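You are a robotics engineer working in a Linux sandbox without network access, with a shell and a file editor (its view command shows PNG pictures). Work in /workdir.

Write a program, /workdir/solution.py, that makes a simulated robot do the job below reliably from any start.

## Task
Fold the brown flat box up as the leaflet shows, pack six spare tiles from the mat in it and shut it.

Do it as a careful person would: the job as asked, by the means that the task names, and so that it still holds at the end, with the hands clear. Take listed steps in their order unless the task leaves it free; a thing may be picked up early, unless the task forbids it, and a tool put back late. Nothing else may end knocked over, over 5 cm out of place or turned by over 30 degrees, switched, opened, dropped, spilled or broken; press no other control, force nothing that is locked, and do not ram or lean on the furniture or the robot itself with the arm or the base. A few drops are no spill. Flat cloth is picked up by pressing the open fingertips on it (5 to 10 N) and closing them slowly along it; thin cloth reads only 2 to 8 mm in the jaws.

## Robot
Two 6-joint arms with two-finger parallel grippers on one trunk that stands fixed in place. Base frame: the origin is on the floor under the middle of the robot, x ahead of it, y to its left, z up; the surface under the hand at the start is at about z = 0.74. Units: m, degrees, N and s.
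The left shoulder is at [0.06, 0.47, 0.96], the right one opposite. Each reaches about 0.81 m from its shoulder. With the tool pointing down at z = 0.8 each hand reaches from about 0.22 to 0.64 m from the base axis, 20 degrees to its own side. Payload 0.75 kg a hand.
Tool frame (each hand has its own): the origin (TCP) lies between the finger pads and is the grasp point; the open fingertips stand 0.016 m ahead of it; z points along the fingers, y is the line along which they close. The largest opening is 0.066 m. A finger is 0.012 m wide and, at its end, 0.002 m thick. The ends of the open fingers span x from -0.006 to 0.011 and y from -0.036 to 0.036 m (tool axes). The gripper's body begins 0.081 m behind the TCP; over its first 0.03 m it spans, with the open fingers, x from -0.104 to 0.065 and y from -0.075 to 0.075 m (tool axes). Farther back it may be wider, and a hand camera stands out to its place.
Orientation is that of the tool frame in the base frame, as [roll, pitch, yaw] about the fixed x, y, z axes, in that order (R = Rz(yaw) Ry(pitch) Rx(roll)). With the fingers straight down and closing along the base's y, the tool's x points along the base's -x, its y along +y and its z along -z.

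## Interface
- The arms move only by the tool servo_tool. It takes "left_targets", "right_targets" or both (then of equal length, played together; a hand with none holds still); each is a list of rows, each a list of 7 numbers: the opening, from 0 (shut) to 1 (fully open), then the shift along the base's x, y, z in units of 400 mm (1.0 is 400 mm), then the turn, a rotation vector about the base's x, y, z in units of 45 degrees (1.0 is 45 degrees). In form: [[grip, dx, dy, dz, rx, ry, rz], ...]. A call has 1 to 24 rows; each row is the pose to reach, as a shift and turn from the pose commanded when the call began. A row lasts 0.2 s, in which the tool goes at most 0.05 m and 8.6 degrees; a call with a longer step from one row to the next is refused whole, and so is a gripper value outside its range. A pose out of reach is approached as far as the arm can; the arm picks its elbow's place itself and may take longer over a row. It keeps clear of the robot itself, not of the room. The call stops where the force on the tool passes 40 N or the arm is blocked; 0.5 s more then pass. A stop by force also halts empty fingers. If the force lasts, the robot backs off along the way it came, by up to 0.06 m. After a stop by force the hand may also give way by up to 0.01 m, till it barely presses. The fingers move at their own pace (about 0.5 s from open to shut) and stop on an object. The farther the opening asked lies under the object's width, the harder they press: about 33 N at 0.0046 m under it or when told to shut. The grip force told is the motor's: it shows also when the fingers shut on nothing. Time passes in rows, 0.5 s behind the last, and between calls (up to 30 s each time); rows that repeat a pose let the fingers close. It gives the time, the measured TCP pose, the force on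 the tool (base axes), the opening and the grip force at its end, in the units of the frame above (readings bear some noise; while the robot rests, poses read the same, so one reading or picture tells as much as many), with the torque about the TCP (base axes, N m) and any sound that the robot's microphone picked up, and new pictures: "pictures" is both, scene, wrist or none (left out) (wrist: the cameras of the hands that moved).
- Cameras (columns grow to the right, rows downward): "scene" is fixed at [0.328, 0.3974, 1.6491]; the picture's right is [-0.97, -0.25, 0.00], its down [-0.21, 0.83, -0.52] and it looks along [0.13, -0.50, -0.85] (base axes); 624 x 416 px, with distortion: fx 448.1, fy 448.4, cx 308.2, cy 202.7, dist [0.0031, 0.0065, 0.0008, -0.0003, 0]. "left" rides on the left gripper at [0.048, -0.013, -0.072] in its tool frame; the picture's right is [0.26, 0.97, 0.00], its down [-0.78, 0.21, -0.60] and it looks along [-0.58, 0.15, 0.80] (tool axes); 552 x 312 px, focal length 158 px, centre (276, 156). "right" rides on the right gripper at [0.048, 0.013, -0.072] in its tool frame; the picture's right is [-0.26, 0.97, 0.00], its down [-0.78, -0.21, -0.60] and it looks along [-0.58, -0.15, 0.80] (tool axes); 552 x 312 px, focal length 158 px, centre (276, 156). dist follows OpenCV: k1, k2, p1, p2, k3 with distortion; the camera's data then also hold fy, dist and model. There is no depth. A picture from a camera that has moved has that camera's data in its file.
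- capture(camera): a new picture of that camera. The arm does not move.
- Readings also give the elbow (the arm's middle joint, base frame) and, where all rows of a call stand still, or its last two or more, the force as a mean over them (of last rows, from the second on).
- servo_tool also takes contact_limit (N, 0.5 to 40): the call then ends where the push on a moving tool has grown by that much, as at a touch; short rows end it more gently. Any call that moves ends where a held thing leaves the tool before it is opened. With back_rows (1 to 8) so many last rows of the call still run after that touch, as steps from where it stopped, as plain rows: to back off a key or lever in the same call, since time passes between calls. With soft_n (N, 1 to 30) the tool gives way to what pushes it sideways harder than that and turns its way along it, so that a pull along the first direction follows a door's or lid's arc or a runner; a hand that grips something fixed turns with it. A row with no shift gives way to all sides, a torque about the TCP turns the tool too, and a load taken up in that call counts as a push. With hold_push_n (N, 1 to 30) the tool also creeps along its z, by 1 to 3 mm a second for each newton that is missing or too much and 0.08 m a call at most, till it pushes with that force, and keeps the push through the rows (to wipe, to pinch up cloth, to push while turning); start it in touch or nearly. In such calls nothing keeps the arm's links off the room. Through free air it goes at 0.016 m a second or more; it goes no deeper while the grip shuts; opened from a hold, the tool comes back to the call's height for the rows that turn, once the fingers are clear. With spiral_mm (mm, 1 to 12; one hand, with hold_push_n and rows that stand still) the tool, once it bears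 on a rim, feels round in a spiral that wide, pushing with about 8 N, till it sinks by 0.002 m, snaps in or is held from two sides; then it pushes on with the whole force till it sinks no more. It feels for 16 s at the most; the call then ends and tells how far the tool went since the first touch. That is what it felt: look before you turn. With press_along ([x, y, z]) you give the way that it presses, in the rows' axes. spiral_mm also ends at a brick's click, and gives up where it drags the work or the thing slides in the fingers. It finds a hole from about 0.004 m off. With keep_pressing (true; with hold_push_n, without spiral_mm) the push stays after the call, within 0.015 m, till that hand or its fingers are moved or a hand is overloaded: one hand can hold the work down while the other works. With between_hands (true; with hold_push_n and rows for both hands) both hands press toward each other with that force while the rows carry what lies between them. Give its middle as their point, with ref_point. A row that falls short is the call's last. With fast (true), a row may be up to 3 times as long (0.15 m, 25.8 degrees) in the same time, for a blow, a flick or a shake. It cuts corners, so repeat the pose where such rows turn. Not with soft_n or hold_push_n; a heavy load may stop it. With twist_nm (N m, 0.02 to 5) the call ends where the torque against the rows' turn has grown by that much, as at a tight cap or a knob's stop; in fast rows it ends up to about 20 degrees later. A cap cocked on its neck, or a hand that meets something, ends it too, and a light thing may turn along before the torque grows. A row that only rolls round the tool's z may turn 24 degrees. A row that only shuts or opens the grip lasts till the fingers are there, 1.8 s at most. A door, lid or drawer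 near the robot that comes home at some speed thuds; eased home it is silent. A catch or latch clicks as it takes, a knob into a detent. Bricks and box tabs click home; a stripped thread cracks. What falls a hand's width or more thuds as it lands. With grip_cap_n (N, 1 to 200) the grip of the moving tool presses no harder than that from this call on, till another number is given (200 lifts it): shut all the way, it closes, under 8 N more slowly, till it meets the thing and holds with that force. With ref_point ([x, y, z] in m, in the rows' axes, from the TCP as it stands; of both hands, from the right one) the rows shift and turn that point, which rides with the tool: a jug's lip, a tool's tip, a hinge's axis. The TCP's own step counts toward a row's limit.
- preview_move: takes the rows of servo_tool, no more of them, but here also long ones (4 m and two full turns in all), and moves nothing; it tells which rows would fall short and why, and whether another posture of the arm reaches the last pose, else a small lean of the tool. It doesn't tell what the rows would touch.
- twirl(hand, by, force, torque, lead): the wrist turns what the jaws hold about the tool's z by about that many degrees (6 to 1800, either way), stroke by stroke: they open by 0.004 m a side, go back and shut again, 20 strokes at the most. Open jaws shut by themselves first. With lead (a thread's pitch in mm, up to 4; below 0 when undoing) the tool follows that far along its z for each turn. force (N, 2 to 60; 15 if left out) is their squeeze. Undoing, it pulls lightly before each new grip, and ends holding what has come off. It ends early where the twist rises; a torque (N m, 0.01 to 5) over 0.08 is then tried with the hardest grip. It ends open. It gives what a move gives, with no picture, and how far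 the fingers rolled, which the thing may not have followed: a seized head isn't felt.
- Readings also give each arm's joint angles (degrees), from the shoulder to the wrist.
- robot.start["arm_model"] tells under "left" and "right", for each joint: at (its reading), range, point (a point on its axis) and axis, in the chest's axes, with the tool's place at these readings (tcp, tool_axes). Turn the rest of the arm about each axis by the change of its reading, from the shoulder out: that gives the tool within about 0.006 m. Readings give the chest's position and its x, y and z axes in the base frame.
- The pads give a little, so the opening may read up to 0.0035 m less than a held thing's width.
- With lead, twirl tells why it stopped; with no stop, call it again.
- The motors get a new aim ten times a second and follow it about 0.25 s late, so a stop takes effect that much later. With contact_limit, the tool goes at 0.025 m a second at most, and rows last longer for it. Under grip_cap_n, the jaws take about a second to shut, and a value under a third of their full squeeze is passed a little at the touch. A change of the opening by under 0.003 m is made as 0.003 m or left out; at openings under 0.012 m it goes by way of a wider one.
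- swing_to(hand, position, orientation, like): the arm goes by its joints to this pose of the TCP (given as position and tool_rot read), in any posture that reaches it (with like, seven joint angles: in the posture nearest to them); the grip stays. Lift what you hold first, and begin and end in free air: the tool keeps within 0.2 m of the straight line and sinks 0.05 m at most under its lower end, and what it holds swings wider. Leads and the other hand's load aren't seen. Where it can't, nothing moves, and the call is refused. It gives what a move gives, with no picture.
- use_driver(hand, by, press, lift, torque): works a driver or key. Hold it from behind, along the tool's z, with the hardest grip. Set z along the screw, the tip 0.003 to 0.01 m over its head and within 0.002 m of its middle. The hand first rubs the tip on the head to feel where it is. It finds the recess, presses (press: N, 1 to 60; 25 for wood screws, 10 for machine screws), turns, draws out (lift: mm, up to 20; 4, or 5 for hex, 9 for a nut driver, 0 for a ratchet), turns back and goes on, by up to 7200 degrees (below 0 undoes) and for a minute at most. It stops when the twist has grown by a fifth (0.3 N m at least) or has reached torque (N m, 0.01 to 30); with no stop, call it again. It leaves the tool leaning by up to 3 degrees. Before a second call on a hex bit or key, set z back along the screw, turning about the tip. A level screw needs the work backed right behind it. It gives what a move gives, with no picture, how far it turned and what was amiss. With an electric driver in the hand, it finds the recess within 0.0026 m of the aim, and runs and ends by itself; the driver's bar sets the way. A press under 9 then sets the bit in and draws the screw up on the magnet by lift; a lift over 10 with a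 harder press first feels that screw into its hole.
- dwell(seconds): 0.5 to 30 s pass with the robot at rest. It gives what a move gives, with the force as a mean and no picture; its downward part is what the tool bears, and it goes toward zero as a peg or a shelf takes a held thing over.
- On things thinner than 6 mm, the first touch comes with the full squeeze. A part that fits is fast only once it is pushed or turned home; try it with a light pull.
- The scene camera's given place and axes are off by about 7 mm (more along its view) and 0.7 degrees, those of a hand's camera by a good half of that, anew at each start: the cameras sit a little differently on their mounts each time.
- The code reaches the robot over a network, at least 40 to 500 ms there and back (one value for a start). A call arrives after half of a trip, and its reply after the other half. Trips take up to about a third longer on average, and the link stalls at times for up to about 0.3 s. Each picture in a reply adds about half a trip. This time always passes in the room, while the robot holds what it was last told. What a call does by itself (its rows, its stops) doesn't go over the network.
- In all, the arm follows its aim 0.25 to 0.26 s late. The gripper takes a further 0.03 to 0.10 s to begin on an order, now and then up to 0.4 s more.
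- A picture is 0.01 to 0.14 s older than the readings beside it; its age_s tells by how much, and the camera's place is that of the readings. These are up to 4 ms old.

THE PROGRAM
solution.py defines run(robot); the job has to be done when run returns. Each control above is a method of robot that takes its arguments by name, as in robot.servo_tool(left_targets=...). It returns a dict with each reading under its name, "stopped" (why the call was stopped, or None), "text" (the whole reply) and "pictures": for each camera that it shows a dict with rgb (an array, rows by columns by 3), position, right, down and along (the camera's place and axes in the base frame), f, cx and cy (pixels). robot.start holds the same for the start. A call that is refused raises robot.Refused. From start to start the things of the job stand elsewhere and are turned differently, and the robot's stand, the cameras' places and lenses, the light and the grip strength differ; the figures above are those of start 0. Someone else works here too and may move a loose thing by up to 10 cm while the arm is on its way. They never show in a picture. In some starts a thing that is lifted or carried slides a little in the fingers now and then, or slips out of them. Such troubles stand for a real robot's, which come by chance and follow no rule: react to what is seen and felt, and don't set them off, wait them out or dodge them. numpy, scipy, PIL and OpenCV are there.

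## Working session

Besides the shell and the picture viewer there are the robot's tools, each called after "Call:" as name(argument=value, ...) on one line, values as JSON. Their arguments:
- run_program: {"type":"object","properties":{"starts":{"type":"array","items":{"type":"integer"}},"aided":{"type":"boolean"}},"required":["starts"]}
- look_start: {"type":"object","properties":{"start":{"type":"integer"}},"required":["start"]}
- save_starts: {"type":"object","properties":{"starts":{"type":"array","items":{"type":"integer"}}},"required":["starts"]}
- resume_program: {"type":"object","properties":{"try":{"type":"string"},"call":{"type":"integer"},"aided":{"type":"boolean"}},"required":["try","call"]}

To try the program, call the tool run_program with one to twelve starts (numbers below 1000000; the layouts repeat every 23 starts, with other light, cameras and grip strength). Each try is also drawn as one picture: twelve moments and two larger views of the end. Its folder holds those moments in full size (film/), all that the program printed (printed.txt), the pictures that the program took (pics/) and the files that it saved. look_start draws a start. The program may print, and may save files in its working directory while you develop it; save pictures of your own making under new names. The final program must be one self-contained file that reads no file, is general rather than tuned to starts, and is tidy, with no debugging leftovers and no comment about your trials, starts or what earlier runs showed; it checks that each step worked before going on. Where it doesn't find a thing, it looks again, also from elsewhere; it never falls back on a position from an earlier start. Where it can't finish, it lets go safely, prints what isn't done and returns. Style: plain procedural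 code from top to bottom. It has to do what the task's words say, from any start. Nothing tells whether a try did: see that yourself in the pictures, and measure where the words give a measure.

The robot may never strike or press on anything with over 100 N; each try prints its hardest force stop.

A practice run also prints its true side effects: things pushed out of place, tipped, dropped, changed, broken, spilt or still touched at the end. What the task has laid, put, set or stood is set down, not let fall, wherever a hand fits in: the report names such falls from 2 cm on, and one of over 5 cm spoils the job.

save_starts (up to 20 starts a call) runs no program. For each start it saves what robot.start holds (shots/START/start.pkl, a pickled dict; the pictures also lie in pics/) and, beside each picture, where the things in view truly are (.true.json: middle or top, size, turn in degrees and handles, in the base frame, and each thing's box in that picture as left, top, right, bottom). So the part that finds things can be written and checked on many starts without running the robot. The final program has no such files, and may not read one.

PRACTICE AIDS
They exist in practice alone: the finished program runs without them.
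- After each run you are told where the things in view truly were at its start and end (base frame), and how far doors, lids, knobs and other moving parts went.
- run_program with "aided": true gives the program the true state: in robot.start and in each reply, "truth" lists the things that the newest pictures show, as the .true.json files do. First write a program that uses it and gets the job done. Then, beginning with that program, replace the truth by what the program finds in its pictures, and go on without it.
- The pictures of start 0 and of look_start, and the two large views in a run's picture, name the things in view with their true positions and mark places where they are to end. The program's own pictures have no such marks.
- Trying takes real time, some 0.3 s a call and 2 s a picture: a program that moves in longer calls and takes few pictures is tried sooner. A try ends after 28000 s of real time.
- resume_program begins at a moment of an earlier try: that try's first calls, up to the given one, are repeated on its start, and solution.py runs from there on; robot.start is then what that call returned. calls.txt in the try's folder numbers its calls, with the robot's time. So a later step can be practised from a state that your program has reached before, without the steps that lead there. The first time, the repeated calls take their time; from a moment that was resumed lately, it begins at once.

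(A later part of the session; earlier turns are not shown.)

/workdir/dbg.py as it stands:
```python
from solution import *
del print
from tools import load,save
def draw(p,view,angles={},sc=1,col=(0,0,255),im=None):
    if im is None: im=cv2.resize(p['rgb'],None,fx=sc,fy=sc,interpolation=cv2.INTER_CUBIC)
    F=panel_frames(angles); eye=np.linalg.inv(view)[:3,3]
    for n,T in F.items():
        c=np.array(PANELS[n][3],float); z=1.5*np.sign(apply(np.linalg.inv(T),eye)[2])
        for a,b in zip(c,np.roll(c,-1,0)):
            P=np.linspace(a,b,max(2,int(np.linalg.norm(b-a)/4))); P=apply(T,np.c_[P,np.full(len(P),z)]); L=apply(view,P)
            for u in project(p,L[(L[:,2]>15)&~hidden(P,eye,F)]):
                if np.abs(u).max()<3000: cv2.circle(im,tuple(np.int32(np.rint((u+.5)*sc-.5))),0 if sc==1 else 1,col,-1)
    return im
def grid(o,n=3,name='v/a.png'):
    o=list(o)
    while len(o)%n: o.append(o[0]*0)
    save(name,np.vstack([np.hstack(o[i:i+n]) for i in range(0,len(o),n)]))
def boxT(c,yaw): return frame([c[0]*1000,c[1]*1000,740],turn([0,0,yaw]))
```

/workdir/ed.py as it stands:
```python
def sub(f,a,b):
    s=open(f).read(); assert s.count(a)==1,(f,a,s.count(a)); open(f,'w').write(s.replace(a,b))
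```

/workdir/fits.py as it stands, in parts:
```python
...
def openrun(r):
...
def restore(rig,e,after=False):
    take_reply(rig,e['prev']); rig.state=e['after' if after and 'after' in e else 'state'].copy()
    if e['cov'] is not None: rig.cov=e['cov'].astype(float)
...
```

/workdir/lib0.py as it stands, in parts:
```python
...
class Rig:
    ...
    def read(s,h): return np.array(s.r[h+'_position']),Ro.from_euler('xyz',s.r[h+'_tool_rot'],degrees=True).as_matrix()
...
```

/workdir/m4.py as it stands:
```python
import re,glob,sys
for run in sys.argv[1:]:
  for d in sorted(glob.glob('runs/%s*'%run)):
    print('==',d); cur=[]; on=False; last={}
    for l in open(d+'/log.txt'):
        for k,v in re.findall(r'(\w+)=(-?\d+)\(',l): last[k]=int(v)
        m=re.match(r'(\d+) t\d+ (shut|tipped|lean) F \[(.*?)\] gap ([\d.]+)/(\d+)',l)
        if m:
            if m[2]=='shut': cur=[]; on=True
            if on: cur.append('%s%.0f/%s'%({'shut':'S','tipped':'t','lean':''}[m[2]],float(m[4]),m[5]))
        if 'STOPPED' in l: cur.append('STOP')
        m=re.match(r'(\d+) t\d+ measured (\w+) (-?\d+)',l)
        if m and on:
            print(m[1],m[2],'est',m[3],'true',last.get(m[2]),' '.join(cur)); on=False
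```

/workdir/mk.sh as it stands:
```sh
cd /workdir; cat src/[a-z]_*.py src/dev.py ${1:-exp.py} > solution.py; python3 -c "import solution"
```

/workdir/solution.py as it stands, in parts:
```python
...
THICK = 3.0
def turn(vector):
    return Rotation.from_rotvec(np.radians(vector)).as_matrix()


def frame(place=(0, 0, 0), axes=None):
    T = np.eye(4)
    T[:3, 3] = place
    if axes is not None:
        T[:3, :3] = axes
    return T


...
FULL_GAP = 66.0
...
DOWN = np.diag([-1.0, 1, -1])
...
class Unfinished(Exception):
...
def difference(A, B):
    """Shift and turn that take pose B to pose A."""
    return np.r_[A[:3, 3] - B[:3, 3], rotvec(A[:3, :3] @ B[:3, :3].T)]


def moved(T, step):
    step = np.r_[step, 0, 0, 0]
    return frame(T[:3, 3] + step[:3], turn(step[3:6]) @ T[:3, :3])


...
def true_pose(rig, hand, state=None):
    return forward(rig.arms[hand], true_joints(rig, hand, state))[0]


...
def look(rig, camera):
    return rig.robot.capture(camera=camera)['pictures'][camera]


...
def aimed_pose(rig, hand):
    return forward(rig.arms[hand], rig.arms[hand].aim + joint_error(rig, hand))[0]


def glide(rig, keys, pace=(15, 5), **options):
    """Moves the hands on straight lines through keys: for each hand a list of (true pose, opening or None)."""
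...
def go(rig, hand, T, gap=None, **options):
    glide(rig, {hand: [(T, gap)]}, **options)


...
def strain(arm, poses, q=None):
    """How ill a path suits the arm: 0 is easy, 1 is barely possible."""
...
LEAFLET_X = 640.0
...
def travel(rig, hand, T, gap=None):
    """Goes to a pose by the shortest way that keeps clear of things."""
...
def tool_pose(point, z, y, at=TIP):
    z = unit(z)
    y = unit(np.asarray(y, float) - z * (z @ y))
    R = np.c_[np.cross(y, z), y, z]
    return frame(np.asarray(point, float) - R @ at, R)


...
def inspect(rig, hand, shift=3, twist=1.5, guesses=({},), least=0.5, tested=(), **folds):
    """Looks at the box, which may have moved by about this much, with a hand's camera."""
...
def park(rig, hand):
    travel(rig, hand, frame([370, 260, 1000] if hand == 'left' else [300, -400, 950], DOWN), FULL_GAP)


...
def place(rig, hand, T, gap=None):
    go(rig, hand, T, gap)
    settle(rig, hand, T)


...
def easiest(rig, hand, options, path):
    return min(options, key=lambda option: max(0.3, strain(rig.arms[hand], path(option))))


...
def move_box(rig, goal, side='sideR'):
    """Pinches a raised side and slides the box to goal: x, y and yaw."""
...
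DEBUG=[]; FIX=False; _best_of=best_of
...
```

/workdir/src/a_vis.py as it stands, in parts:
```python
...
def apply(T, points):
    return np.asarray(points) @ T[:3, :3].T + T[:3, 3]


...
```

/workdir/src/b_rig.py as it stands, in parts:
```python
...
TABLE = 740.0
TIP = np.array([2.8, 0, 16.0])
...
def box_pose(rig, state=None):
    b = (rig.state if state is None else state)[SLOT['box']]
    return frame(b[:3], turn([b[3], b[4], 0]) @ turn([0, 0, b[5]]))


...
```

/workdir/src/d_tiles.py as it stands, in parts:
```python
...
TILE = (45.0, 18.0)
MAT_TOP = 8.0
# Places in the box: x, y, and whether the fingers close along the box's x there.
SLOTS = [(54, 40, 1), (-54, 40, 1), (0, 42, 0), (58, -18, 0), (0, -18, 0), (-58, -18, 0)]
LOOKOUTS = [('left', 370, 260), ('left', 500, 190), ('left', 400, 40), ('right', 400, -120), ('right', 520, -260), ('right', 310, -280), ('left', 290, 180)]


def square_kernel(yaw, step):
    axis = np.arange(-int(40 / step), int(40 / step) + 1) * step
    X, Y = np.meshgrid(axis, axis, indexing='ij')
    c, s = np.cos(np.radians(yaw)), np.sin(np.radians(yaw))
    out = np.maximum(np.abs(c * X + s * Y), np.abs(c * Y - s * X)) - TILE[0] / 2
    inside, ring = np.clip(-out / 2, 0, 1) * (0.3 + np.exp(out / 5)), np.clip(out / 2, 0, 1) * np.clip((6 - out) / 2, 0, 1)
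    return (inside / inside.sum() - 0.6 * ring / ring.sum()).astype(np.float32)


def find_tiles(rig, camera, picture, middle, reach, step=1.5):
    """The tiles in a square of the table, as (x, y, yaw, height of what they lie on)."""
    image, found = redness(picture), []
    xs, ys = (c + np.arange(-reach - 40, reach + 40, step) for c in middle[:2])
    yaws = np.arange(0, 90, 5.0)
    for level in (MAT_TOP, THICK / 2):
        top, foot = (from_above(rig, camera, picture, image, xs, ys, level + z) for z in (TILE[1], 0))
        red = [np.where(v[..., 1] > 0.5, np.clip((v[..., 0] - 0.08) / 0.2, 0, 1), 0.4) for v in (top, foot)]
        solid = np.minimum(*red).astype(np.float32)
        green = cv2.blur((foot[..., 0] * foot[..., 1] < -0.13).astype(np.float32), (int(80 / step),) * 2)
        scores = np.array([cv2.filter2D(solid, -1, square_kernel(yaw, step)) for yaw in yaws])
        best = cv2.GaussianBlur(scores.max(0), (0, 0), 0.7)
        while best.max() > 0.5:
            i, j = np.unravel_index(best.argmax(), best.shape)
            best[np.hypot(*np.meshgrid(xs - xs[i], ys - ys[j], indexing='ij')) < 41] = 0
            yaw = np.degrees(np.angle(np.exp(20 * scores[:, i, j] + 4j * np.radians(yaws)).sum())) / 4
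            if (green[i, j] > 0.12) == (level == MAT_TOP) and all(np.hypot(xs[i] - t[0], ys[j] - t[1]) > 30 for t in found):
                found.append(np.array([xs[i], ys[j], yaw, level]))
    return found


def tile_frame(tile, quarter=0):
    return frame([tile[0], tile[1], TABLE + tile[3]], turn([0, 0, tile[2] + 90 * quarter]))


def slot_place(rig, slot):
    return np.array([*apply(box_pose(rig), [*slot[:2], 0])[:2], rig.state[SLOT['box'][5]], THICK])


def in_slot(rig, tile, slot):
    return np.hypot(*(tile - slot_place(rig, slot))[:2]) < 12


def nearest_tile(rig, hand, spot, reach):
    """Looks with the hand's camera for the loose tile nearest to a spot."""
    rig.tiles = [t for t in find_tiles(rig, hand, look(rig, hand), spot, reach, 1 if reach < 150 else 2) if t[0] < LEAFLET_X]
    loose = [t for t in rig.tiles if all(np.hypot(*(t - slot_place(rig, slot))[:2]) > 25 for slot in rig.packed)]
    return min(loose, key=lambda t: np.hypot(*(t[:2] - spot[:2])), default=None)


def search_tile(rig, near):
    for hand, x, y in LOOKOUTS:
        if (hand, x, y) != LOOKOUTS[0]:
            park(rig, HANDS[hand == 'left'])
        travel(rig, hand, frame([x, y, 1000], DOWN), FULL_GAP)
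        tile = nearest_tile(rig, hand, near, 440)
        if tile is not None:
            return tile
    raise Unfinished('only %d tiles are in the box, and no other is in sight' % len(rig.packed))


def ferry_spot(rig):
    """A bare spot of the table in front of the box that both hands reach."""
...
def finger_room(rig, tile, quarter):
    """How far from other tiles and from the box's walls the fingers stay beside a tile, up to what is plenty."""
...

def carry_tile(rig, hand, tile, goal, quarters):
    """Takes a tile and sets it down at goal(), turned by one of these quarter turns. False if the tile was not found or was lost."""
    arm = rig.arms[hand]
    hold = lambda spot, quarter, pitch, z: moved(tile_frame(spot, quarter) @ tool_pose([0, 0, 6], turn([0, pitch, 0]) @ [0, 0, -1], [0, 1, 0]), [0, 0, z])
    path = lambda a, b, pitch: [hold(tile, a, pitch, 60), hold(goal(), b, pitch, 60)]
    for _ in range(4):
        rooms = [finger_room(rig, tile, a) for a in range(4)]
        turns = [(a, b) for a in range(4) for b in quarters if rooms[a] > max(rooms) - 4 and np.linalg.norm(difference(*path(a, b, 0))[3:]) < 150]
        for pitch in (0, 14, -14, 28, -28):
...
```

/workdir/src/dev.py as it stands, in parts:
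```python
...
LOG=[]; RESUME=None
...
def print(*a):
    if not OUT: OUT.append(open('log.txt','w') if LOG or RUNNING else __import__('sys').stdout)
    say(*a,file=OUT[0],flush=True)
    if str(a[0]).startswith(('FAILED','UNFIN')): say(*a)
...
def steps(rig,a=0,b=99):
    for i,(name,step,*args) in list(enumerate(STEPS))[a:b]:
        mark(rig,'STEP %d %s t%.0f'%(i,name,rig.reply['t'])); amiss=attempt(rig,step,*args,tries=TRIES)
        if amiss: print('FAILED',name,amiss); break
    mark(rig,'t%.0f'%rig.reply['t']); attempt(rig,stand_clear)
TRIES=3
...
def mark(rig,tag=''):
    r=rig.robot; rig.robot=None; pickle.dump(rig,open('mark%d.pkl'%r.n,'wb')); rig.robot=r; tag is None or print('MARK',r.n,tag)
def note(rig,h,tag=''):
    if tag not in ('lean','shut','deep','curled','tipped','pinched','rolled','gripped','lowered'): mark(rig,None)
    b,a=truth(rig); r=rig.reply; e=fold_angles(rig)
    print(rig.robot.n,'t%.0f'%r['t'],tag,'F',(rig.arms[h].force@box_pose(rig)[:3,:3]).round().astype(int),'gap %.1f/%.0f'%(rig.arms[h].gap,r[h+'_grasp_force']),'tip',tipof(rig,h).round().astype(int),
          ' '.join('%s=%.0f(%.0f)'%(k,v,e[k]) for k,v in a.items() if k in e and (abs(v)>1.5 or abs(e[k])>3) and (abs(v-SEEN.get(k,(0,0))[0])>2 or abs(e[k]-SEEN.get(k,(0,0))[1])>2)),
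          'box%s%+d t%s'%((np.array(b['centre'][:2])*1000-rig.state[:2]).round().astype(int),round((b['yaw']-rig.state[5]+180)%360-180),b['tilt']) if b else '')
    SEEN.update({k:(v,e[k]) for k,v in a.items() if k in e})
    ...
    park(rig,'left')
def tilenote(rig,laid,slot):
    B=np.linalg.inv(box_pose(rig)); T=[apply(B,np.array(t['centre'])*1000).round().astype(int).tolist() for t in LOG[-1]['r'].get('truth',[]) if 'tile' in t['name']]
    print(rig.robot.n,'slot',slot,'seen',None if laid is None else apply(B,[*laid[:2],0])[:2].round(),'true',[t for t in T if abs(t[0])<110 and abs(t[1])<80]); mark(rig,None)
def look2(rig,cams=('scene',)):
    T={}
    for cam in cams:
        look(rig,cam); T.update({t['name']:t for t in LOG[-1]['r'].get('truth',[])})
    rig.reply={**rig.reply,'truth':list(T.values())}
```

View /workdir/runs/091_start48/film.png

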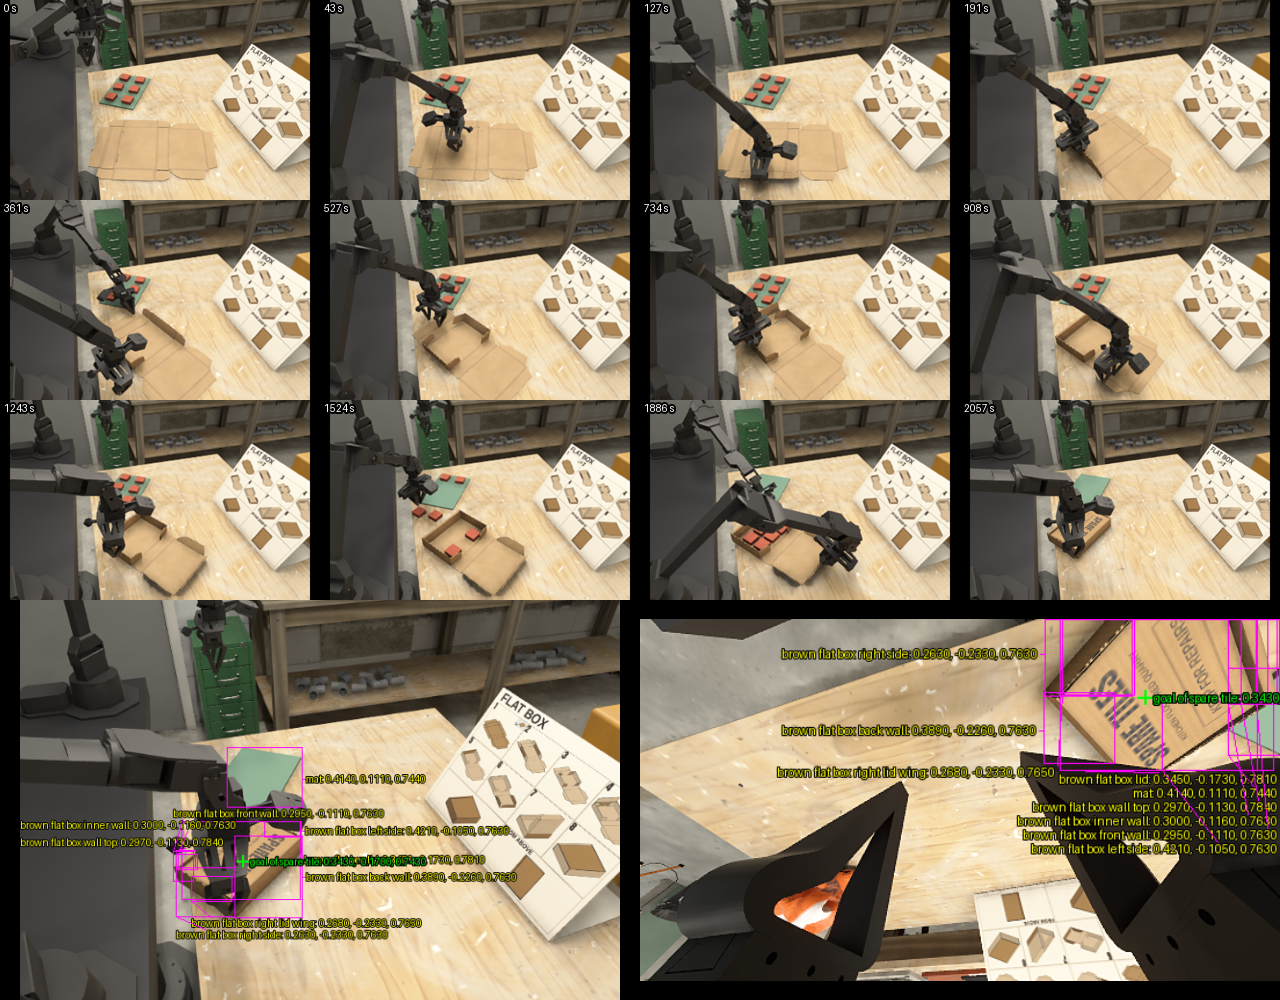

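```bash
cd /workdir; sed -n '/STEP 12/,/STEP 13/p' runs/091_start77/log.txt | cut -c1-150 | tail -32; python3 m4.py 091_start49 | cut -c1-150; cat > t3.py <<'EOF'
from fits import *
import sys
run=sys.argv[1]; a,b=int(sys.argv[2]),int(sys.argv[3])
rig,L=openrun(run); rig.robot=None; last=None
for e in L:
    T=[t for t in e['r'].get('truth',[]) if 'tile' in t['name']]
    if a<=e['n']<=b and T and e['r'].get('pictures'):
        B=np.linalg.inv(box_pose(rig,e['state']))
        s=sorted([(*apply(B,np.array(t['centre'])*1000).round().astype(int).tolist(),t.get('tilt')) for t in T])
        print(e['n'],list(e['r']['pictures']),s)
EOF
python3 t3.py 091_start77 770 935
```

```text
741 t1369 gripped F [2 1 6] gap 44.3/22 tip [ -18 -170    7]  box[-3 -1]+0 t0
746 t1379 lowered F [ 2  0 12] gap 44.3/23 tip [-55  39  10]  box[-3 -1]+0 t0
750 slot (-54, 40, 1) seen [-53.  40.] true [[58, 37, 12], [-51, 38, 12]]
760 t1404 gripped F [-2  3  7] gap 44.3/23 tip [-206 -156   12]  box[-3 -1]-1 t0
765 t1413 lowered F [0 0 5] gap 44.3/22 tip [ -19 -165    5]  box[-3 -1]-1 t0
778 t1436 gripped F [1 0 6] gap 44.3/23 tip [ -18 -163    8]  box[-3 -1]-1 t0
  call 779 stopped in row 13 (right hand): the held thing left the tool; the commanded pose is now the measured one
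MISHAP 779 a move was cut short: stopped in row 13 (right hand): the held thing left the tool; the commanded pose is now the measured one
ferry [ 296.   -24.  -145.9    0. ]
808 t1490 gripped F [ 0 -3  5] gap 44.3/22 tip [-180 -348   13]  
813 t1499 lowered F [-1  1  7] gap 44.3/23 tip [ -25 -213    7]  
824 t1521 gripped F [0 0 5] gap 44.3/22 tip [ -24 -209    3]  
829 t1531 lowered F [0 0 2] gap 44.3/22 tip [ 2 43  8]  
833 slot (0, 42, 0) seen [ 1. 41.] true []
845 t1556 gripped F [ 0 -2  3] gap 44.3/21 tip [-229 -240   13]  
850 t1566 lowered F [-1  1  7] gap 44.3/22 tip [ -23 -213    7]  
862 t1588 gripped F [0 1 5] gap 44.3/22 tip [ -23 -212    6]  
867 t1598 lowered F [ 2 -1 12] gap 44.3/22 tip [ 57 -17  10]  
871 slot (58, -18, 0) seen [ 53. -19.] true []
882 t1621 gripped F [0 0 4] gap 44.3/22 tip [-262 -320   12]  
885 t1629 lowered F [0 2 0] gap 44.3/22 tip [ -27 -213    6]  
896 t1651 gripped F [1 1 1] gap 0.0/13 tip [ -27 -212    5]  
919 t1695 gripped F [ 1 -1  7] gap 44.3/22 tip [  15 -137    7]  box[-4  0]+0 t0
923 t1703 lowered F [ 2  0 12] gap 44.3/22 tip [  0 -19  11]  box[-4  0]+0 t0
927 slot (0, -18, 0) seen [ -1. -20.] true [[60, 38, 12], [-49, 37, 12], [5, -22, 12], [6, 40, 12], [60, -20, 12]]
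963 t1769 gripped F [0 1 7] gap 44.3/22 tip [ -57 -299    8]  box[-6 -1]+1 t0
968 t1779 lowered F [-1  0 11] gap 44.3/22 tip [ -23 -211    8]  box[-6 -1]+1 t0
982 t1804 gripped F [4 2 2] gap 44.3/22 tip [ -23 -210    7]  box[-6 -1]+1 t0
987 t1814 lowered F [ 2  0 13] gap 44.3/22 tip [-60 -16  11]  box[-6 -1]+1 t0
991 slot (-58, -18, 0) seen [-61. -16.] true [[58, 38, 12], [-51, 38, 12], [2, -21, 12], [4, 41, 12], [58, -19, 12], [-59, -18, 12]]
counted 6 [array([ -2., -19.]), array([55., 40.]), array([ 55., -17.]), array([-0., 43.]), array([-63., -15.]), array([-55.,  41.])]
MARK 996 STEP 13 shutting the lid t1825
== runs/091_start49
45 sideR est 4 true 3 S58/6 t58/13 t57/12 t57/11 t52/0 t50/0 38/0 26/0 12/0 0/0
69 sideR est 35 true 34 S59/10 t58/15 t58/14 t57/15 t57/13 t56/14 54/8 52/7 49/7 49/6
88 sideR est 76 true 78 S52/4 43/2 31/1 20/0 12/8 10/11
107 sideR est 86 true 83 S30/0 24/6 19/6 16/8 15/7 13/7 STOP
148 sideL est 27 true 22 S54/8 t54/12 t54/12 t53/12 t53/13 t52/12 51/9 48/7 34/0 23/0 12/0 0/0
170 sideL est 80 true 76 S58/9 56/7 53/6 47/6 37/0 24/0 11/0 3/6 3/6
302 rim est 14 true 14 S56/8 t56/12 t56/12 t55/13 t55/12 t52/9 51/9 50/7 46/7 45/7
320 rim est 31 true 30 S59/8 58/9 56/6 52/6 47/7 44/5 44/5
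508 wingR est 1 true 0 S53/7 t53/12 t52/13 t45/0 t44/0 t43/0 33/0 27/0 26/0
529 wingR est 27 true 37 S54/9 t54/15 t53/14 t53/16 t52/14 t50/9 48/6 45/8 42/7 42/6
546 wingR est 60 true 63 S46/4 36/2 30/0 23/0 17/0 25/0
587 wingL est 1 true 2 S49/4 t47/11 t46/13 t46/12 t40/0 t40/0 30/0 26/0 27/0
618 wingL est 26 true 29 S50/4 t48/15 t47/14 t47/16 t46/14 t44/11 43/9 38/7 32/9 32/8
637 wingL est 59 true 61 S52/7 48/5 38/5 29/0 24/0 28/0
677 tuck est 10 true 11 S56/9 t56/16 t55/16 t54/16 t50/10 t49/8 40/0 28/0 16/0 16/0
707 tuck est 67 true 64 S59/8 t58/16 t57/16 t54/12 t54/8 t52/5 47/6 41/8 38/6 26/0 18/0 18/0
773 ['right'] [(-232, -236, 17, 0), (-184, -346, 17, 0), (-51, 38, 12, 0), (-15, -166, 9, 0), (58, 37, 12, 0)]
926 ['right'] [(-59, -302, 9, 0), (-51, 37, 12, 0), (2, -22, 12, 180), (4, 40, 12, 0), (57, -20, 12, 0), (57, 37, 12, 0)]
927 ['right'] [(-53, -302, 9, 0), (-49, 37, 12, 0), (5, -22, 12, 180), (6, 40, 12, 0), (60, -20, 12, 0), (60, 38, 12, 0)]
928 ['left'] [(-53, -302, 9, 0), (-49, 37, 12, 0), (5, -22, 12, 180), (6, 40, 12, 0), (60, -20, 12, 0), (60, 38, 12, 0)]
933 ['left'] [(-53, -302, 9, 0), (-49, 37, 12, 0), (5, -22, 12, 180), (6, 40, 12, 0), (60, -20, 12, 0), (60, 38, 12, 0)]
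935 ['left'] [(-53, -302, 9, 0), (-49, 37, 12, 0), (5, -22, 12, 180), (6, 40, 12, 0), (60, -20, 12, 0), (60, 38, 12, 0)]
```

```bash
cd /workdir; cp -r src src_bak_091; python3 - <<'EOF'
from ed import *
f='src/d_tiles.py'
sub(f,'''MAT_TOP = 8.0
''','''MAT_TOP = 8.0
# A tile that stands on edge or leans looks about this narrow from above, and is gripped as if it lay this high.
NARROW, UPSET = 25.0, 14.0
''')
sub(f,'def square_kernel(yaw, step):','def tile_kernel(width, yaw, step):')
sub(f,'out = np.maximum(np.abs(c * X + s * Y), np.abs(c * Y - s * X)) - TILE[0] / 2','out = np.maximum(np.abs(c * X + s * Y) - width / 2, np.abs(c * Y - s * X) - TILE[0] / 2)')
sub(f,'''as (x, y, yaw, height of what they lie on)."""''','''as (x, y, yaw, height of what they lie on or UPSET)."""''')
sub(f,'''    yaws = np.arange(0, 90, 5.0)
    for level in (MAT_TOP, THICK / 2):
''','''    for level in (MAT_TOP, THICK / 2):
''')
sub(f,'''        scores = np.array([cv2.filter2D(solid, -1, square_kernel(yaw, step)) for yaw in yaws])
        best = cv2.GaussianBlur(scores.max(0), (0, 0), 0.7)
''','''        yaws = np.arange(0, 90, 5.0)
        flat = np.array([cv2.filter2D(solid, -1, tile_kernel(TILE[0], yaw, step)) for yaw in yaws])
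        upset = np.array([0.9 * cv2.filter2D(solid, -1, tile_kernel(NARROW, 2 * yaw, step)) for yaw in yaws])
        best = cv2.GaussianBlur(np.maximum(flat, upset).max(0), (0, 0), 0.7)
''')
sub(f,'''            yaw = np.degrees(np.angle(np.exp(20 * scores[:, i, j] + 4j * np.radians(yaws)).sum())) / 4
''','''            scores, share, height = (flat, 4, level) if flat[:, i, j].max() > upset[:, i, j].max() else (upset, 2, UPSET)
            yaw = np.degrees(np.angle(np.exp(20 * scores[:, i, j] + 4j * np.radians(yaws)).sum())) / share
''')
sub(f,'found.append(np.array([xs[i], ys[j], yaw, level]))','''found.append(np.array([xs[i], ys[j], yaw, height]))
                DEBUG.append((round(float(flat[:, i, j].max()), 2), round(float(upset[:, i, j].max()), 2)))  #dev''')
EOF
sh mk.sh; cat > t4.py <<'EOF'
from fits import *
import solution,sys
for run in sys.argv[1:]:
  rig,L=openrun(run); rig.robot=None
  txt=open(glob.glob('runs/%s/log.txt'%run)[0]).read(); import re
  a=int(re.search(r'MARK (\d+) STEP 12',txt)[1]); b=int(re.search(r'MARK (\d+) STEP 13',txt)[1])
  for e in L:
    if a<e['n']<b and e['r'].get('pictures') and 'fit' not in e:
        (cam,p),=e['r']['pictures'].items()
        if cam=='scene': continue
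        restore(rig,e); del solution.DEBUG[:]
        pos=true_pose(rig,cam)[:3,3]; far=pos[2]>950
        T=find_tiles(rig,cam,p,(360,-40) if far else pos,440 if far else 130,2 if far else 1)
        tr=[np.array(t['centre'])*1000 for t in e['r'].get('truth',[]) if 'tile' in t['name']]
        print(e['n'],cam[0],'far' if far else 'near',' '.join('%s%s%s'%('U' if t[3]==UPSET else '',('%.2f/%.2f'%d).replace('0.','.'),'(%.0f,%.0f)'%tuple(t[:2]) if t[3]==UPSET else '') for t,d in zip(T,solution.DEBUG) if t[0]<640))
EOF
python3 t4.py 091_start77 | head -70
```

```text
677 l far .92/.61 .90/.62 .84/.63 .82/.64 .80/.63 .75/.64
680 l far .94/.61 .91/.62 .90/.62 .88/.62 .85/.64 .83/.63
684 l near .85/.61 .85/.60 .81/.64 .79/.61 U.51/.63(454,110)
700 r near U.41/.62(475,17) .97/.60
714 r near .96/.59
715 l far .95/.61 .90/.62 .89/.62 .85/.63 .82/.63
721 l near .85/.60 .83/.63 .79/.60 U.43/.59(431,186)
737 r near U.38/.59(476,18) .98/.60
750 r near .97/.59 .93/.59
751 l far .94/.61 .90/.62 .85/.63 .82/.63
755 l near .86/.60
773 r near .98/.60 .70/.50
796 l far .84/.63 .80/.64 .74/.64 .89/.59 U.56/.72(374,-276)
800 l far .95/.60 .88/.62 .85/.62
804 l near .89/.61 .85/.64
821 r near .97/.61 .92/.61
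833 r near .87/.59 .85/.58 .81/.61 U.48/.64(312,-104)
834 l far .89/.62 .85/.63
841 l near .95/.61 .71/.62
857 r near .97/.61 .92/.61
871 r near .98/.60 .91/.58 .86/.61 .80/.56 U.38/.57(415,-239)
872 l far .90/.62
878 l near .95/.61
893 r near .97/.60 .92/.61
899 l far 
904 l far 
906 l far .90/.58 .89/.58
910 r far .93/.59 .92/.58 .91/.57 .88/.56 U.44/.62(310,-116)
914 r near .97/.61 .86/.60 .85/.59 .66/.50 U.37/.59(451,-227)
927 r near .98/.59 .98/.60 .92/.59 .87/.60 U.45/.66(457,-208)
928 l far 
933 l far 
935 l far .91/.59 .81/.54 U.53/.67(388,-194)
941 r far .95/.58 .95/.59 .92/.58 .92/.57 .87/.55
945 r far .89/.57 U.38/.53(422,-258)
948 r far .86/.55 .83/.55 .83/.56 .79/.54 .73/.57
954 l far .94/.60 .87/.59 .78/.55 .60/.57
958 l near .96/.61
977 r near .97/.61
991 r near .97/.59 .97/.59 .96/.58 .78/.63
```

```bash
cd /workdir; python3 - <<'EOF'
from ed import *
f='src/d_tiles.py'
s=open(f).read()
a=s.index('def in_slot'); b=s.index('def search_tile')
s=s[:a]+'''def in_slot(rig, tile, slot):
    """Whether a tile lies flat and square in this place, or is near a place that was filled before."""
    x, y, yaw, _ = tile - slot_place(rig, slot)
    return np.hypot(x, y) < 20 if slot in rig.packed else np.hypot(x, y) < 12 and abs((yaw + 45) % 90 - 45) < 15 and tile[3] != UPSET


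def nearest_tile(rig, hand, spot, reach):
    """Looks with the hand's camera for the loose tile nearest to a spot."""
    rig.tiles = [t for t in find_tiles(rig, hand, look(rig, hand), spot, reach, 1 if reach < 150 else 2) if t[0] < LEAFLET_X and t[1] > -480]
    loose = [t for t in rig.tiles if all(np.hypot(*(t - slot_place(rig, slot))[:2]) > 25 for slot in rig.packed)]
    return min(loose, key=lambda t: np.hypot(*(t[:2] - spot[:2])), default=None)


'''+s[b:]
a=s.index('def carry_tile')
s=s[:a]+'''def tile_grip(spot, quarter, pitch, z):
    return moved(tile_frame(spot, quarter) @ tool_pose([0, 0, 6], turn([0, pitch, 0]) @ [0, 0, -1], [0, 1, 0]), [0, 0, z])


def plan_carry(rig, hand, tile, goal, quarters):
    """The hand's poses on the tile and at the goal. An upset tile is taken by its length and tipped over on the bare spot."""
    rooms, tip = {a: finger_room(rig, tile, a) for a in range(0, 4, 2 if tile[3] == UPSET else 1)}, 0
    if tile[3] == UPSET:
        goal, quarters, tip = np.r_[rig.ferry[:3], UPSET], range(4), -34
    for pitch in (0, 14, -14, 28, -28):
        plans = [(tile_grip(tile, a, pitch, 0), tile_grip(goal, b, pitch + tip, 0)) for a in rooms for b in quarters if rooms[a] > max(rooms.values()) - 4]
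        path = lambda plan: [moved(T, [0, 0, 60]) for T in plan]
        plan = easiest(rig, hand, [plan for plan in plans if np.linalg.norm(difference(*plan)[3:]) < 150], path)
        if strain(rig.arms[hand], path(plan)) < 0.6:
            break
    return *plan, np.clip(52 + max(rooms.values()), 54, FULL_GAP)


def carry_tile(rig, hand, tile, goal, quarters):
    """Takes a tile and sets it down at goal, turned by one of these quarter turns. Returns whether it got there."""
    arm, above = rig.arms[hand], lambda T, z: moved(T, [0, 0, z])
    pick = plan_carry(rig, hand, tile, goal, quarters)[0]
    for _ in range(4):
        travel(rig, hand, above(pick, 60), FULL_GAP)
        seen = nearest_tile(rig, hand, tile, 130)
        if seen is None:
            return False
        period = 180 if seen[3] == UPSET else 90
        seen[2] = tile[2] + (seen[2] - tile[2] + period / 2) % period - period / 2
        tile, before = seen, pick
        pick, lay, gap = plan_carry(rig, hand, tile, goal, quarters)
        if np.linalg.norm(difference(pick, before)) < 25:
            break
    place(rig, hand, above(pick, 25), gap)
    go(rig, hand, pick, pace=(8, 4))
    go(rig, hand, aimed_pose(rig, hand), 0, rest=4, grip_cap_n=25)
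    note(rig, hand, 'gripped'); print('   tile', tile)  #dev
    held = abs(arm.gap - TILE[0]) < 5
    if held:
        rig.carrying, height = True, 55 if hand == 'right' else 36
        SABOTAGE(rig, hand, pick, lay)  #dev
        glide(rig, {hand: [(above(T, height), 0) for T in (pick, lay)]}, pace=(15, 6))
        place(rig, hand, above(lay, 24))
        rig.carrying = False
        go(rig, hand, above(lay, -2), pace=(7, 4), rest=1)
        note(rig, hand, 'lowered')  #dev
    go(rig, hand, aimed_pose(rig, hand), TILE[0] + 7, rest=3)
    go(rig, hand, above(aimed_pose(rig, hand), 70), pace=(10, 4))
    return held and tile[3] != UPSET


def check_tiles(rig):
    """Looks into the box from above and notes which of its places hold a tile. Returns a tile that lies elsewhere in it."""
    x, y = box_pose(rig)[:2, 3]
    travel(rig, 'right', frame([x - 30, y - 10, 930], DOWN), FULL_GAP)
    inspect(rig, 'right')
    rig.tiles = find_tiles(rig, 'right', look(rig, 'right'), (x, y), 110, 1)
    rig.packed = [slot for slot in SLOTS if any(in_slot(rig, tile, slot) for tile in rig.tiles)]
    inside = lambda tile: (np.abs(apply(np.linalg.inv(box_pose(rig)), [*tile[:2], 0])[:2]) < (101, 71)).all()
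    tilenote(rig)  #dev
    return next((tile for tile in rig.tiles if inside(tile) and not any(in_slot(rig, tile, slot) for slot in rig.packed)), None)


def fetch_tile(rig):
    """A loose tile within the right hand's reach. The left hand brings one that is not."""
    for _ in range(8):
        tile = search_tile(rig, rig.ferry)
        if np.hypot(*(tile[:2] - rig.arms['right'].points[1][:2])) < 570:
            return tile
        park(rig, 'right')
        if carry_tile(rig, 'left', tile, rig.ferry, (1, 3)):
            return rig.ferry
    raise Unfinished('a tile could not be taken up')


def pack_tiles(rig):
    move_box(rig, (390, -215, 214))
    stray = check_tiles(rig)
    park(rig, 'right')
    rig.ferry = ferry_spot(rig)
    print('ferry', rig.ferry)  #dev
    for _ in range(14):
        if len(rig.packed) == len(SLOTS):
            return
        slot = next(slot for slot in SLOTS if slot not in rig.packed)
        tile = fetch_tile(rig) if stray is None else stray
        park(rig, 'left')
        carry_tile(rig, 'right', tile, slot_place(rig, slot), (slot[2], slot[2] + 2))
        stray = check_tiles(rig)
    raise Unfinished('only %d tiles are in the box' % len(rig.packed))
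'''
open(f,'w').write(s)
s=open('src/dev.py').read()
a=s.index('def tilenote'); b=s.index('def look2')
s=s[:a]+'''def tilenote(rig):
    B=np.linalg.inv(box_pose(rig)); T=[(*apply(B,np.array(t['centre'])*1000).round().astype(int).tolist(),t.get('tilt')) for t in LOG[-1]['r'].get('truth',[]) if 'tile' in t['name']]
    print(rig.robot.n,' slot ',len(rig.packed),'seen',[(*apply(B,[*t[:2],0])[:2].round().astype(int).tolist(),*'U'*int(t[3]==UPSET)) for t in rig.tiles],'true',[t for t in T if abs(t[0])<150 and abs(t[1])<120]); mark(rig,None)
def SABOTAGE(*a): pass
'''+s[b:]
open('src/dev.py','w').write(s)
EOF
sh mk.sh; python3 - <<'EOF'
import sys; sys.path.insert(0,'/workdir')
from solution import *
del print
for p in (-34,34):
    T=tile_grip([0,0,0,0],0,p,0); print(p,apply(T,[48,0,-72])-[0,0,740],apply(T,[-104,0,-81])-[0,0,740])
EOF
ls runs/091_start49/mark7*
```

```text
-34 [-86.7   0.   53.7] [ 34.3   0.  146.1]
34 [ 11.7   0.  104.2] [142.8   0.   26.7]
runs/091_start49/mark707.pkl
runs/091_start49/mark718.pkl
runs/091_start49/mark760.pkl
runs/091_start49/mark790.pkl
```

```bash
cd /workdir; python3 - <<'EOF'
from ed import *
f='src/d_tiles.py'
sub(f,"return np.hypot(x, y) < 20 if","return np.hypot(x, y) < 22 if")
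sub(f,"if all(np.hypot(*(t - slot_place(rig, slot))[:2]) > 25 for slot in rig.packed)]","if not any(in_slot(rig, t, slot) for slot in rig.packed)]")
sub('src/f_run.py','tries=5','tries=8')
EOF
cp exp.py exp_full.py; cat > exp.py <<'EOF'
RESUME=('091_start49',707); TRIES=14
PLAN=[(20,-72),'edge',None,(-30,-62),None,(0,-82),None,(30,12),None,(0,-66),None,(-25,-56),None]
def SABOTAGE(rig,hand,pick,lay):
    if hand=='left' or abs(lay[2,2])<.9 and 0 or not PLAN or lay[2,3]>TABLE+28: return
    if abs(lay[2,2])<.88: return
    s=PLAN.pop(0); print('SABOTAGE',s)
    if s is None: return
    if s=='edge':
        tip=apply(pick,TIP); P=lambda p,z: frame(tip+[0,0,z])@frame(axes=pick[:3,:3]@turn([0,p,0]))@frame(-TIP)
        sgn=1 if apply(P(40,0),[48,0,-72])[2]<apply(P(-40,0),[48,0,-72])[2] else -1
        go(rig,hand,pick,60,rest=2); go(rig,hand,P(44*sgn,1),60); go(rig,hand,P(44*sgn,1),0,rest=4)
        go(rig,hand,P(44*sgn,40)); go(rig,hand,P(-30*sgn,40)); go(rig,hand,P(-30*sgn,20),rest=1)
    else:
        T=lay.copy(); T[:2,3]=apply(box_pose(rig),[*s,0])[:2]
        glide(rig,{hand:[(moved(U,[0,0,55]),0) for U in (pick,T)]})
    rig.carrying=False
    go(rig,hand,aimed_pose(rig,hand),66,rest=3); go(rig,hand,moved(aimed_pose(rig,hand),[0,0,40]))
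    raise Unfinished('sabotage')
def experiment(rig):
    steps(rig,12,13)
EOF
sh mk.sh
```

```text
(no output)
```

Call:
resume_program(try="091_start49", call=707, aided=true)

```text
start 49: the program ran to its end; ended at 2233 s after 541 calls; force stops 12, the hardest at 54 N; side effects: boxed tile was dropped, not set down; spare tile was let fall 5 cm into its place; spare tile was let fall 3 cm into its place; picture: runs/092_start49/film.png
truly, at the start (base frame, m): brown flat box middle [0.39, -0.268, 0.741], turned -178.0 degrees; spare tile middle [0.467, 0.156, 0.757], turned -43.0 degrees; brown flat box inside top [0.39, -0.27, 0.743], turned -178.0 degrees; spare tile middle [0.296, 0.074, 0.757], turned -34.0 degrees; spare tile middle [0.415, 0.089, 0.757], turned -31.0 degrees; spare tile middle [0.362, 0.023, 0.757], turned -44.0 degrees; spare tile middle [0.349, 0.141, 0.757], turned -36.0 degrees; spare tile middle [0.401, 0.208, 0.757], turned -41.0 degrees; mat middle [0.382, 0.115, 0.744], turned -38.0 degrees; brown flat box right front ear middle [0.263, -0.176, 0.741], turned to -0.0 degrees (shut 90.0, open 0.0); brown flat box front wall middle [0.386, -0.173, 0.741], turned to -0.0 degrees (shut 90.0, open 0.0); brown flat box wall top middle [0.385, -0.148, 0.741], turned to -0.0 degrees (shut 90.0, open 0.0); brown flat box inner wall middle [0.384, -0.124, 0.741], turned to 0.0 degrees (shut 90.0, open 0.0); brown flat box right side middle [0.267, -0.274, 0.741], turned to 0.0 degrees (shut 90.0, open 0.0); brown flat box left front ear middle [0.508, -0.165, 0.741], turned to -0.0 degrees (shut 90.0, open 0.0); brown flat box right back ear middle [0.271, -0.369, 0.741], turned to 0.0 degrees (shut 90.0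, open 0.0)
truly, at the end (base frame, m): brown flat box middle [0.4, -0.207, 0.741], turned -147.0 degrees; spare tile middle [0.293, -0.11, 0.749], turned 147.0 degrees; brown flat box inside top [0.401, -0.209, 0.743], turned -147.0 degrees; spare tile middle [0.282, -0.037, 0.749], turned -60.0 degrees; spare tile middle [0.374, -0.271, 0.752], turned 124.0 degrees; spare tile middle [0.386, -0.149, 0.765], turned 96.0 degrees; spare tile middle [0.296, 0.075, 0.757], turned -34.0 degrees; spare tile middle [0.401, 0.208, 0.757], turned -41.0 degrees; brown flat box right back ear middle [0.376, -0.312, 0.763], turned to 82.9 degrees (shut 90.0, open 0.0); brown flat box right lid wing middle [0.417, -0.422, 0.756], turned to 63.0 degrees (shut 90.0, open 0.0); brown flat box right side middle [0.315, -0.263, 0.763], turned to 88.9 degrees (shut 90.0, open 0.0); brown flat box back wall middle [0.453, -0.287, 0.741], turned to 0.0 degrees (shut 90.0, open 0.0); brown flat box lid middle [0.503, -0.363, 0.741], turned to -0.0 degrees (shut 90.0, open 0.0); mat middle [0.381, 0.115, 0.744], turned -38.0 degrees; brown flat box wall top middle [0.361, -0.148, 0.785], turned to 84.3 degrees (shut 90.0, open 0.0); brown flat box lid flap middle [0.545, -0.426, 0.757], turned to 63.9 degrees (shut 90.0, open 0.0)
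truly, parts that move: brown flat box right front ear turns from 90 (shut) to 0 (open) degrees: -0 at the start, -19.9 to 158.9 on the way, 89.5 at the end; brown flat box front wall turns from 90 (shut) to 0 (open) degrees: -0 at the start, -1.4 to 89.8 on the way, 89.3 at the end; brown flat box wall top turns from 90 (shut) to 0 (open) degrees: -0 at the start, -0.2 to 111.1 on the way, 84.3 at the end; brown flat box inner wall turns from 90 (shut) to 0 (open) degrees: 0 at the start, -4.7 to 107.1 on the way, 94.7 at the end; brown flat box right side turns from 90 (shut) to 0 (open) degrees: 0 at the start, 0 to 143.4 on the way, 88.9 at the end; brown flat box left front ear turns from 90 (shut) to 0 (open) degrees: -0 at the start, -2.7 to 154.2 on the way, 89.5 at the end; brown flat box right back ear turns from 90 (shut) to 0 (open) degrees: 0 at the start, -19.9 to 157.9 on the way, 82.9 at the end; brown flat box back wall turns from 90 (shut) to 0 (open) degrees: -0 at the start, -0.5 to 0.2 on the way, 0 at the end
FAILED packing the tiles a move was cut short: stopped in row 4 (right hand): the force on the tool passed its limit at 49 N (the readings are from after the stop); the commanded pose is now the measured one
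```

```bash
cd /workdir; grep -v -E "lowered|ferry" runs/092*/log.txt | sed -E 's/ F \[[^]]*\]//; s/ tip \[.*//; s/, /,/g' | cut -c1-230
```

```text
MARK 707 STEP 12 packing the tiles t1245
718 t1265 moved gap 61.9/0
723  slot  0 seen [] true []
738 t1299 gripped gap 44.5/22
   tile [360.   22.  -44.9   8. ]
753 t1326 gripped gap 44.5/23
   tile [ 326.   -71.  -145.     1.5]
SABOTAGE (20,-72)
MISHAP 756 sabotage
769  slot  0 seen [] true []
783 t1378 gripped gap 44.5/23
   tile [414.   89.  -32.3   8. ]
812 t1441 gripped gap 44.5/23
   tile [ 278.   -36.  -144.7    1.5]
SABOTAGE edge
MISHAP 813 the right hand cannot reach the work
826  slot  0 seen [] true []
843 t1501 gripped gap 44.5/23
   tile [348.  141.  -36.2   8. ]
860 t1540 gripped gap 44.5/22
   tile [ 240.   -84.  -145.5    1.5]
SABOTAGE None
870  slot  1 seen [(55,40),(22,-131,'U')] true [(52,41,12,0)]
883 t1579 gripped gap 44.5/23
   tile [467.  157.  -43.2   8. ]
901 t1619 gripped gap 44.5/23
   tile [ 240.   -85.  -145.8    1.5]
SABOTAGE (-30,-62)
MISHAP 904 sabotage
917  slot  1 seen [(56,40),(-32,-56,'U')] true [(52,41,12,0),(-31,-51,25,90)]
  call 933 stopped in row 4 (right hand): the force on the tool passed its limit at 49 N (the readings are from after the stop); the commanded pose is now the measured one
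MISHAP 933 a move was cut short: stopped in row 4 (right hand): the force on the tool passed its limit at 49 N (the readings are from after the stop); the commanded pose is now the measured one
947  slot  1 seen [(55,40),(-31,-56,'U')] true [(53,42,12,0),(-29,-51,25,90)]
  call 964 stopped in row 4 (right hand): the force on the tool passed its limit at 46 N (the readings are from after the stop); the commanded pose is now the measured one
MISHAP 964 a move was cut short: stopped in row 4 (right hand): the force on the tool passed its limit at 46 N (the readings are from after the stop); the commanded pose is now the measured one
977  slot  1 seen [(56,40),(-29,-56,'U')] true [(52,42,12,0),(-28,-50,25,90)]
  call 991 stopped in row 4 (right hand): the force on the tool passed its limit at 49 N (the readings are from after the stop); the commanded pose is now the measured one
MISHAP 991 a move was cut short: stopped in row 4 (right hand): the force on the tool passed its limit at 49 N (the readings are from after the stop); the commanded pose is now the measured one
1012 t1814 moved gap 61.9/0
1016  slot  1 seen [(56,40),(-29,-56,'U')] true [(53,42,12,0),(-29,-51,25,90)]
  call 1032 stopped in row 4 (right hand): the force on the tool passed its limit at 50 N (the readings are from after the stop); the commanded pose is now the measured one
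MISHAP 1032 a move was cut short: stopped in row 4 (right hand): the force on the tool passed its limit at 50 N (the readings are from after the stop); the commanded pose is now the measured one
1045  slot  1 seen [(56,40),(-30,-56,'U'),(22,-133,'U')] true [(52,44,12,0),(-29,-50,25,90)]
  call 1060 stopped in row 4 (right hand): the force on the tool passed its limit at 53 N (the readings are from after the stop); the commanded pose is now the measured one
MISHAP 1060 a move was cut short: stopped in row 4 (right hand): the force on the tool passed its limit at 53 N (the readings are from after the stop); the commanded pose is now the measured one
1074  slot  1 seen [(55,41),(-31,-56,'U')] true [(52,44,12,0),(-30,-49,25,90)]
  call 1089 stopped in row 4 (right hand): the force on the tool passed its limit at 52 N (the readings are from after the stop); the commanded pose is now the measured one
MISHAP 1089 a move was cut short: stopped in row 4 (right hand): the force on the tool passed its limit at 52 N (the readings are from after the stop); the commanded pose is now the measured one
1103  slot  1 seen [(56,41),(-32,-57,'U')] true [(52,44,12,0),(-31,-50,25,90)]
  call 1118 stopped in row 4 (right hand): the force on the tool passed its limit at 51 N (the readings are from after the stop); the commanded pose is now the measured one
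MISHAP 1118 a move was cut short: stopped in row 4 (right hand): the force on the tool passed its limit at 51 N (the readings are from after the stop); the commanded pose is now the measured one
1136 t2034 moved gap 61.9/0
1140  slot  1 seen [(55,40),(-29,-57,'U')] true [(53,43,12,0),(-29,-51,25,90)]
  call 1156 stopped in row 4 (right hand): the force on the tool passed its limit at 54 N (the readings are from after the stop); the commanded pose is now the measured one
MISHAP 1156 a move was cut short: stopped in row 4 (right hand): the force on the tool passed its limit at 54 N (the readings are from after the stop); the commanded pose is now the measured one
1169  slot  1 seen [(55,41),(-28,-56,'U'),(19,-134,'U')] true [(52,43,12,0),(-28,-51,25,90)]
  call 1185 stopped in row 4 (right hand): the force on the tool passed its limit at 49 N (the readings are from after the stop); the commanded pose is now the measured one
MISHAP 1185 a move was cut short: stopped in row 4 (right hand): the force on the tool passed its limit at 49 N (the readings are from after the stop); the commanded pose is now the measured one
1199  slot  1 seen [(57,42),(-25,-55,'U')] true [(53,44,12,0),(-26,-50,25,90)]
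  call 1213 stopped in row 4 (right hand): the force on the tool passed its limit at 51 N (the readings are from after the stop); the commanded pose is now the measured one
MISHAP 1213 a move was cut short: stopped in row 4 (right hand): the force on the tool passed its limit at 51 N (the readings are from after the stop); the commanded pose is now the measured one
1227  slot  1 seen [(57,41),(-28,-56,'U')] true [(53,44,12,0),(-26,-50,25,90)]
  call 1244 stopped in row 4 (right hand): the force on the tool passed its limit at 49 N (the readings are from after the stop); the commanded pose is now the measured one
MISHAP 1244 a move was cut short: stopped in row 4 (right hand): the force on the tool passed its limit at 49 N (the readings are from after the stop); the commanded pose is now the measured one
FAILED packing the tiles a move was cut short: stopped in row 4 (right hand): the force on the tool passed its limit at 49 N (the readings are from after the stop); the commanded pose is now the measured one
MARK 1244 t2222
MARK 1248 end
```

```bash
cd /workdir; python3 fits.py 092 | tr ')' '\n' | grep -E "\((7[6-9][0-9]|9[0-3][0-9])," | tr '\n' ' '; python3 forces.py 092 917 933 | cut -c1-200; cat forces.py
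```

```text
, (762, 's', None , (765, 'r', '143/0.71' , (766, 'r', '123/0.74' , (768, 'r', '123/0.76' , (769, 'r', None , (773, 'l', None , (775, 'l', None , (779, 'l', None , (798, 'r', None , (910, 's', None , (912, 'r', '125/0.73' , (913, 'r', '119/0.75' , (916, 'r', '115/0.76' , (917, 'r', None , (923, 'l', None , (929, 'r', None 918 r rows8  | l F[ 2. -1.  0.] pos[ 368.  260. 1003.] cmd-pos[-1.  1.  5.] gap66.1 | r F[3. 1. 1.] pos[ 301. -397.  948.] cmd-pos[-4. -4. -3.] gap66.1 
919 r rows1  | l F[ 1. -1. -1.] pos[ 368.  260. 1003.] cmd-pos[-1.  1.  5.] gap66.1 | r F[ 1. -0.  1.] pos[ 300. -396.  947.] cmd-pos[-5. -3. -8.] gap66.1 
920 l rows18  | l F[-6.  9. -3.] pos[ 368.   17. 1002.] cmd-pos[-1. -1.  2.] gap66.1 | r F[-1.  0. -0.] pos[ 299. -396.  947.] cmd-pos[-4. -3. -8.] gap66.1 
921 l rows1  | l F[ 3. -4.  3.] pos[369.  16. 997.] cmd-pos[0. 2. 4.] gap66.1 | r F[-0. -0.  0.] pos[ 299. -396.  946.] cmd-pos[-4. -3. -8.] gap66.1 
922 l rows1  | l F[-2.  3. -3.] pos[ 369.   18. 1004.] cmd-pos[ 0.  2. 19.] gap66.1 | r F[-0.  0.  1.] pos[ 299. -397.  946.] cmd-pos[-4. -3. -8.] gap66.1 
924 l rows18  | l F[ 4. -3.  1.] pos[ 370.  258. 1001.] cmd-pos[-1.  3.  6.] gap66.1 | r F[-0. -0. -1.] pos[ 298. -397.  946.] cmd-pos[-3. -2. -7.] gap66.1 
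925 r rows22  | l F[ 3. -3.  0.] pos[ 370.  259. 1001.] cmd-pos[-0.  2.  6.] gap66.1 | r F[-3. -3.  0.] pos[ 387. -202.  873.] cmd-pos[-0.  2. -3.] gap66.1 
926 r rows7  | l F[ 3. -2.  0.] pos[ 369.  260. 1001.] cmd-pos[-0.  2.  6.] gap66.1 | r F[-3. -3.  1.] pos[ 383. -141.  834.] cmd-pos[-1.  2. -3.] gap66.1 
927 r rows1  | l F[ 2. -2.  0.] pos[ 369.  260. 1001.] cmd-pos[-0.  2.  6.] gap66.1 | r F[-0. -1. -1.] pos[ 383. -139.  836.] cmd-pos[1. 2. 7.] gap66.1 
928 r rows1  | l F[ 1. -2.  0.] pos[ 369.  260. 1001.] cmd-pos[-0.  1.  6.] gap66.1 | r F[ 4.  4. -1.] pos[ 382. -140.  834.] cmd-pos[ 0. -1.  9.] gap66.1 
930 r rows3  | l F[ 2. -1. -0.] pos[ 369.  260. 1002.] cmd-pos[-0.  1.  6.] gap66.1 | r F[-4. -5.  6.] pos[ 384. -134.  804.] cmd-pos[ 1.  2. -6.] gap54.3 
931 r rows1  | l F[ 3. -2. -0.] pos[ 369.  260. 1002.] cmd-pos[-0.  1.  6.] gap66.1 | r F[-6. -6. 10.] pos[ 385. -133.  804.] cmd-pos[ 2.  0. -8.] gap54.7 
932 r rows1  | l F[ 2. -1.  0.] pos[ 369.  260. 1002.] cmd-pos[-0.  1.  6.] gap66.1 | r F[-5. -6.  9.] pos[ 386. -133.  804.] cmd-pos[ 1. -0. -8.] gap54.3 
933 r rows4  | l F[-1.  1. -1.] pos[ 369.  260. 1002.] cmd-pos[-0.  1.  6.] gap66.1 | r F[-0.  0.  8.] pos[ 388. -130.  804.] cmd-pos[ -4.  -8. -38.] gap54.3 stopped in row 4 (right hand):
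import sys,pickle,glob,numpy as np
np.set_printoptions(precision=0,suppress=True,linewidth=200)
d=glob.glob('runs/%s*'%sys.argv[1])[0]
start,LOG,_,_=pickle.load(open(d+'/log.pkl','rb'))
a,b=int(sys.argv[2]),int(sys.argv[3])
for e in LOG:
    if a<=e['n']<=b and e['name']!='capture':
        r=e['r']; k=e['k']
        hs=[h for h in ('left','right') if h+'_targets' in k]
        s='%d %s rows%d '%(e['n'],''.join(h[0] for h in hs),len(k.get(hs[0]+'_targets',[])) if hs else 0)
        for h in ('left','right'):
            c=e['arms'][h]['command'][:3,3]; p=np.array(r[h+'_position'])*1000
            s+=' | %s F%s pos%s cmd-pos%s gap%.1f'%(h[0],np.array(r[h+'_force']),p,c-p,r[h+'_finger_gap']*1000)
        print(s, (r['stopped'] or '')[:30])
```

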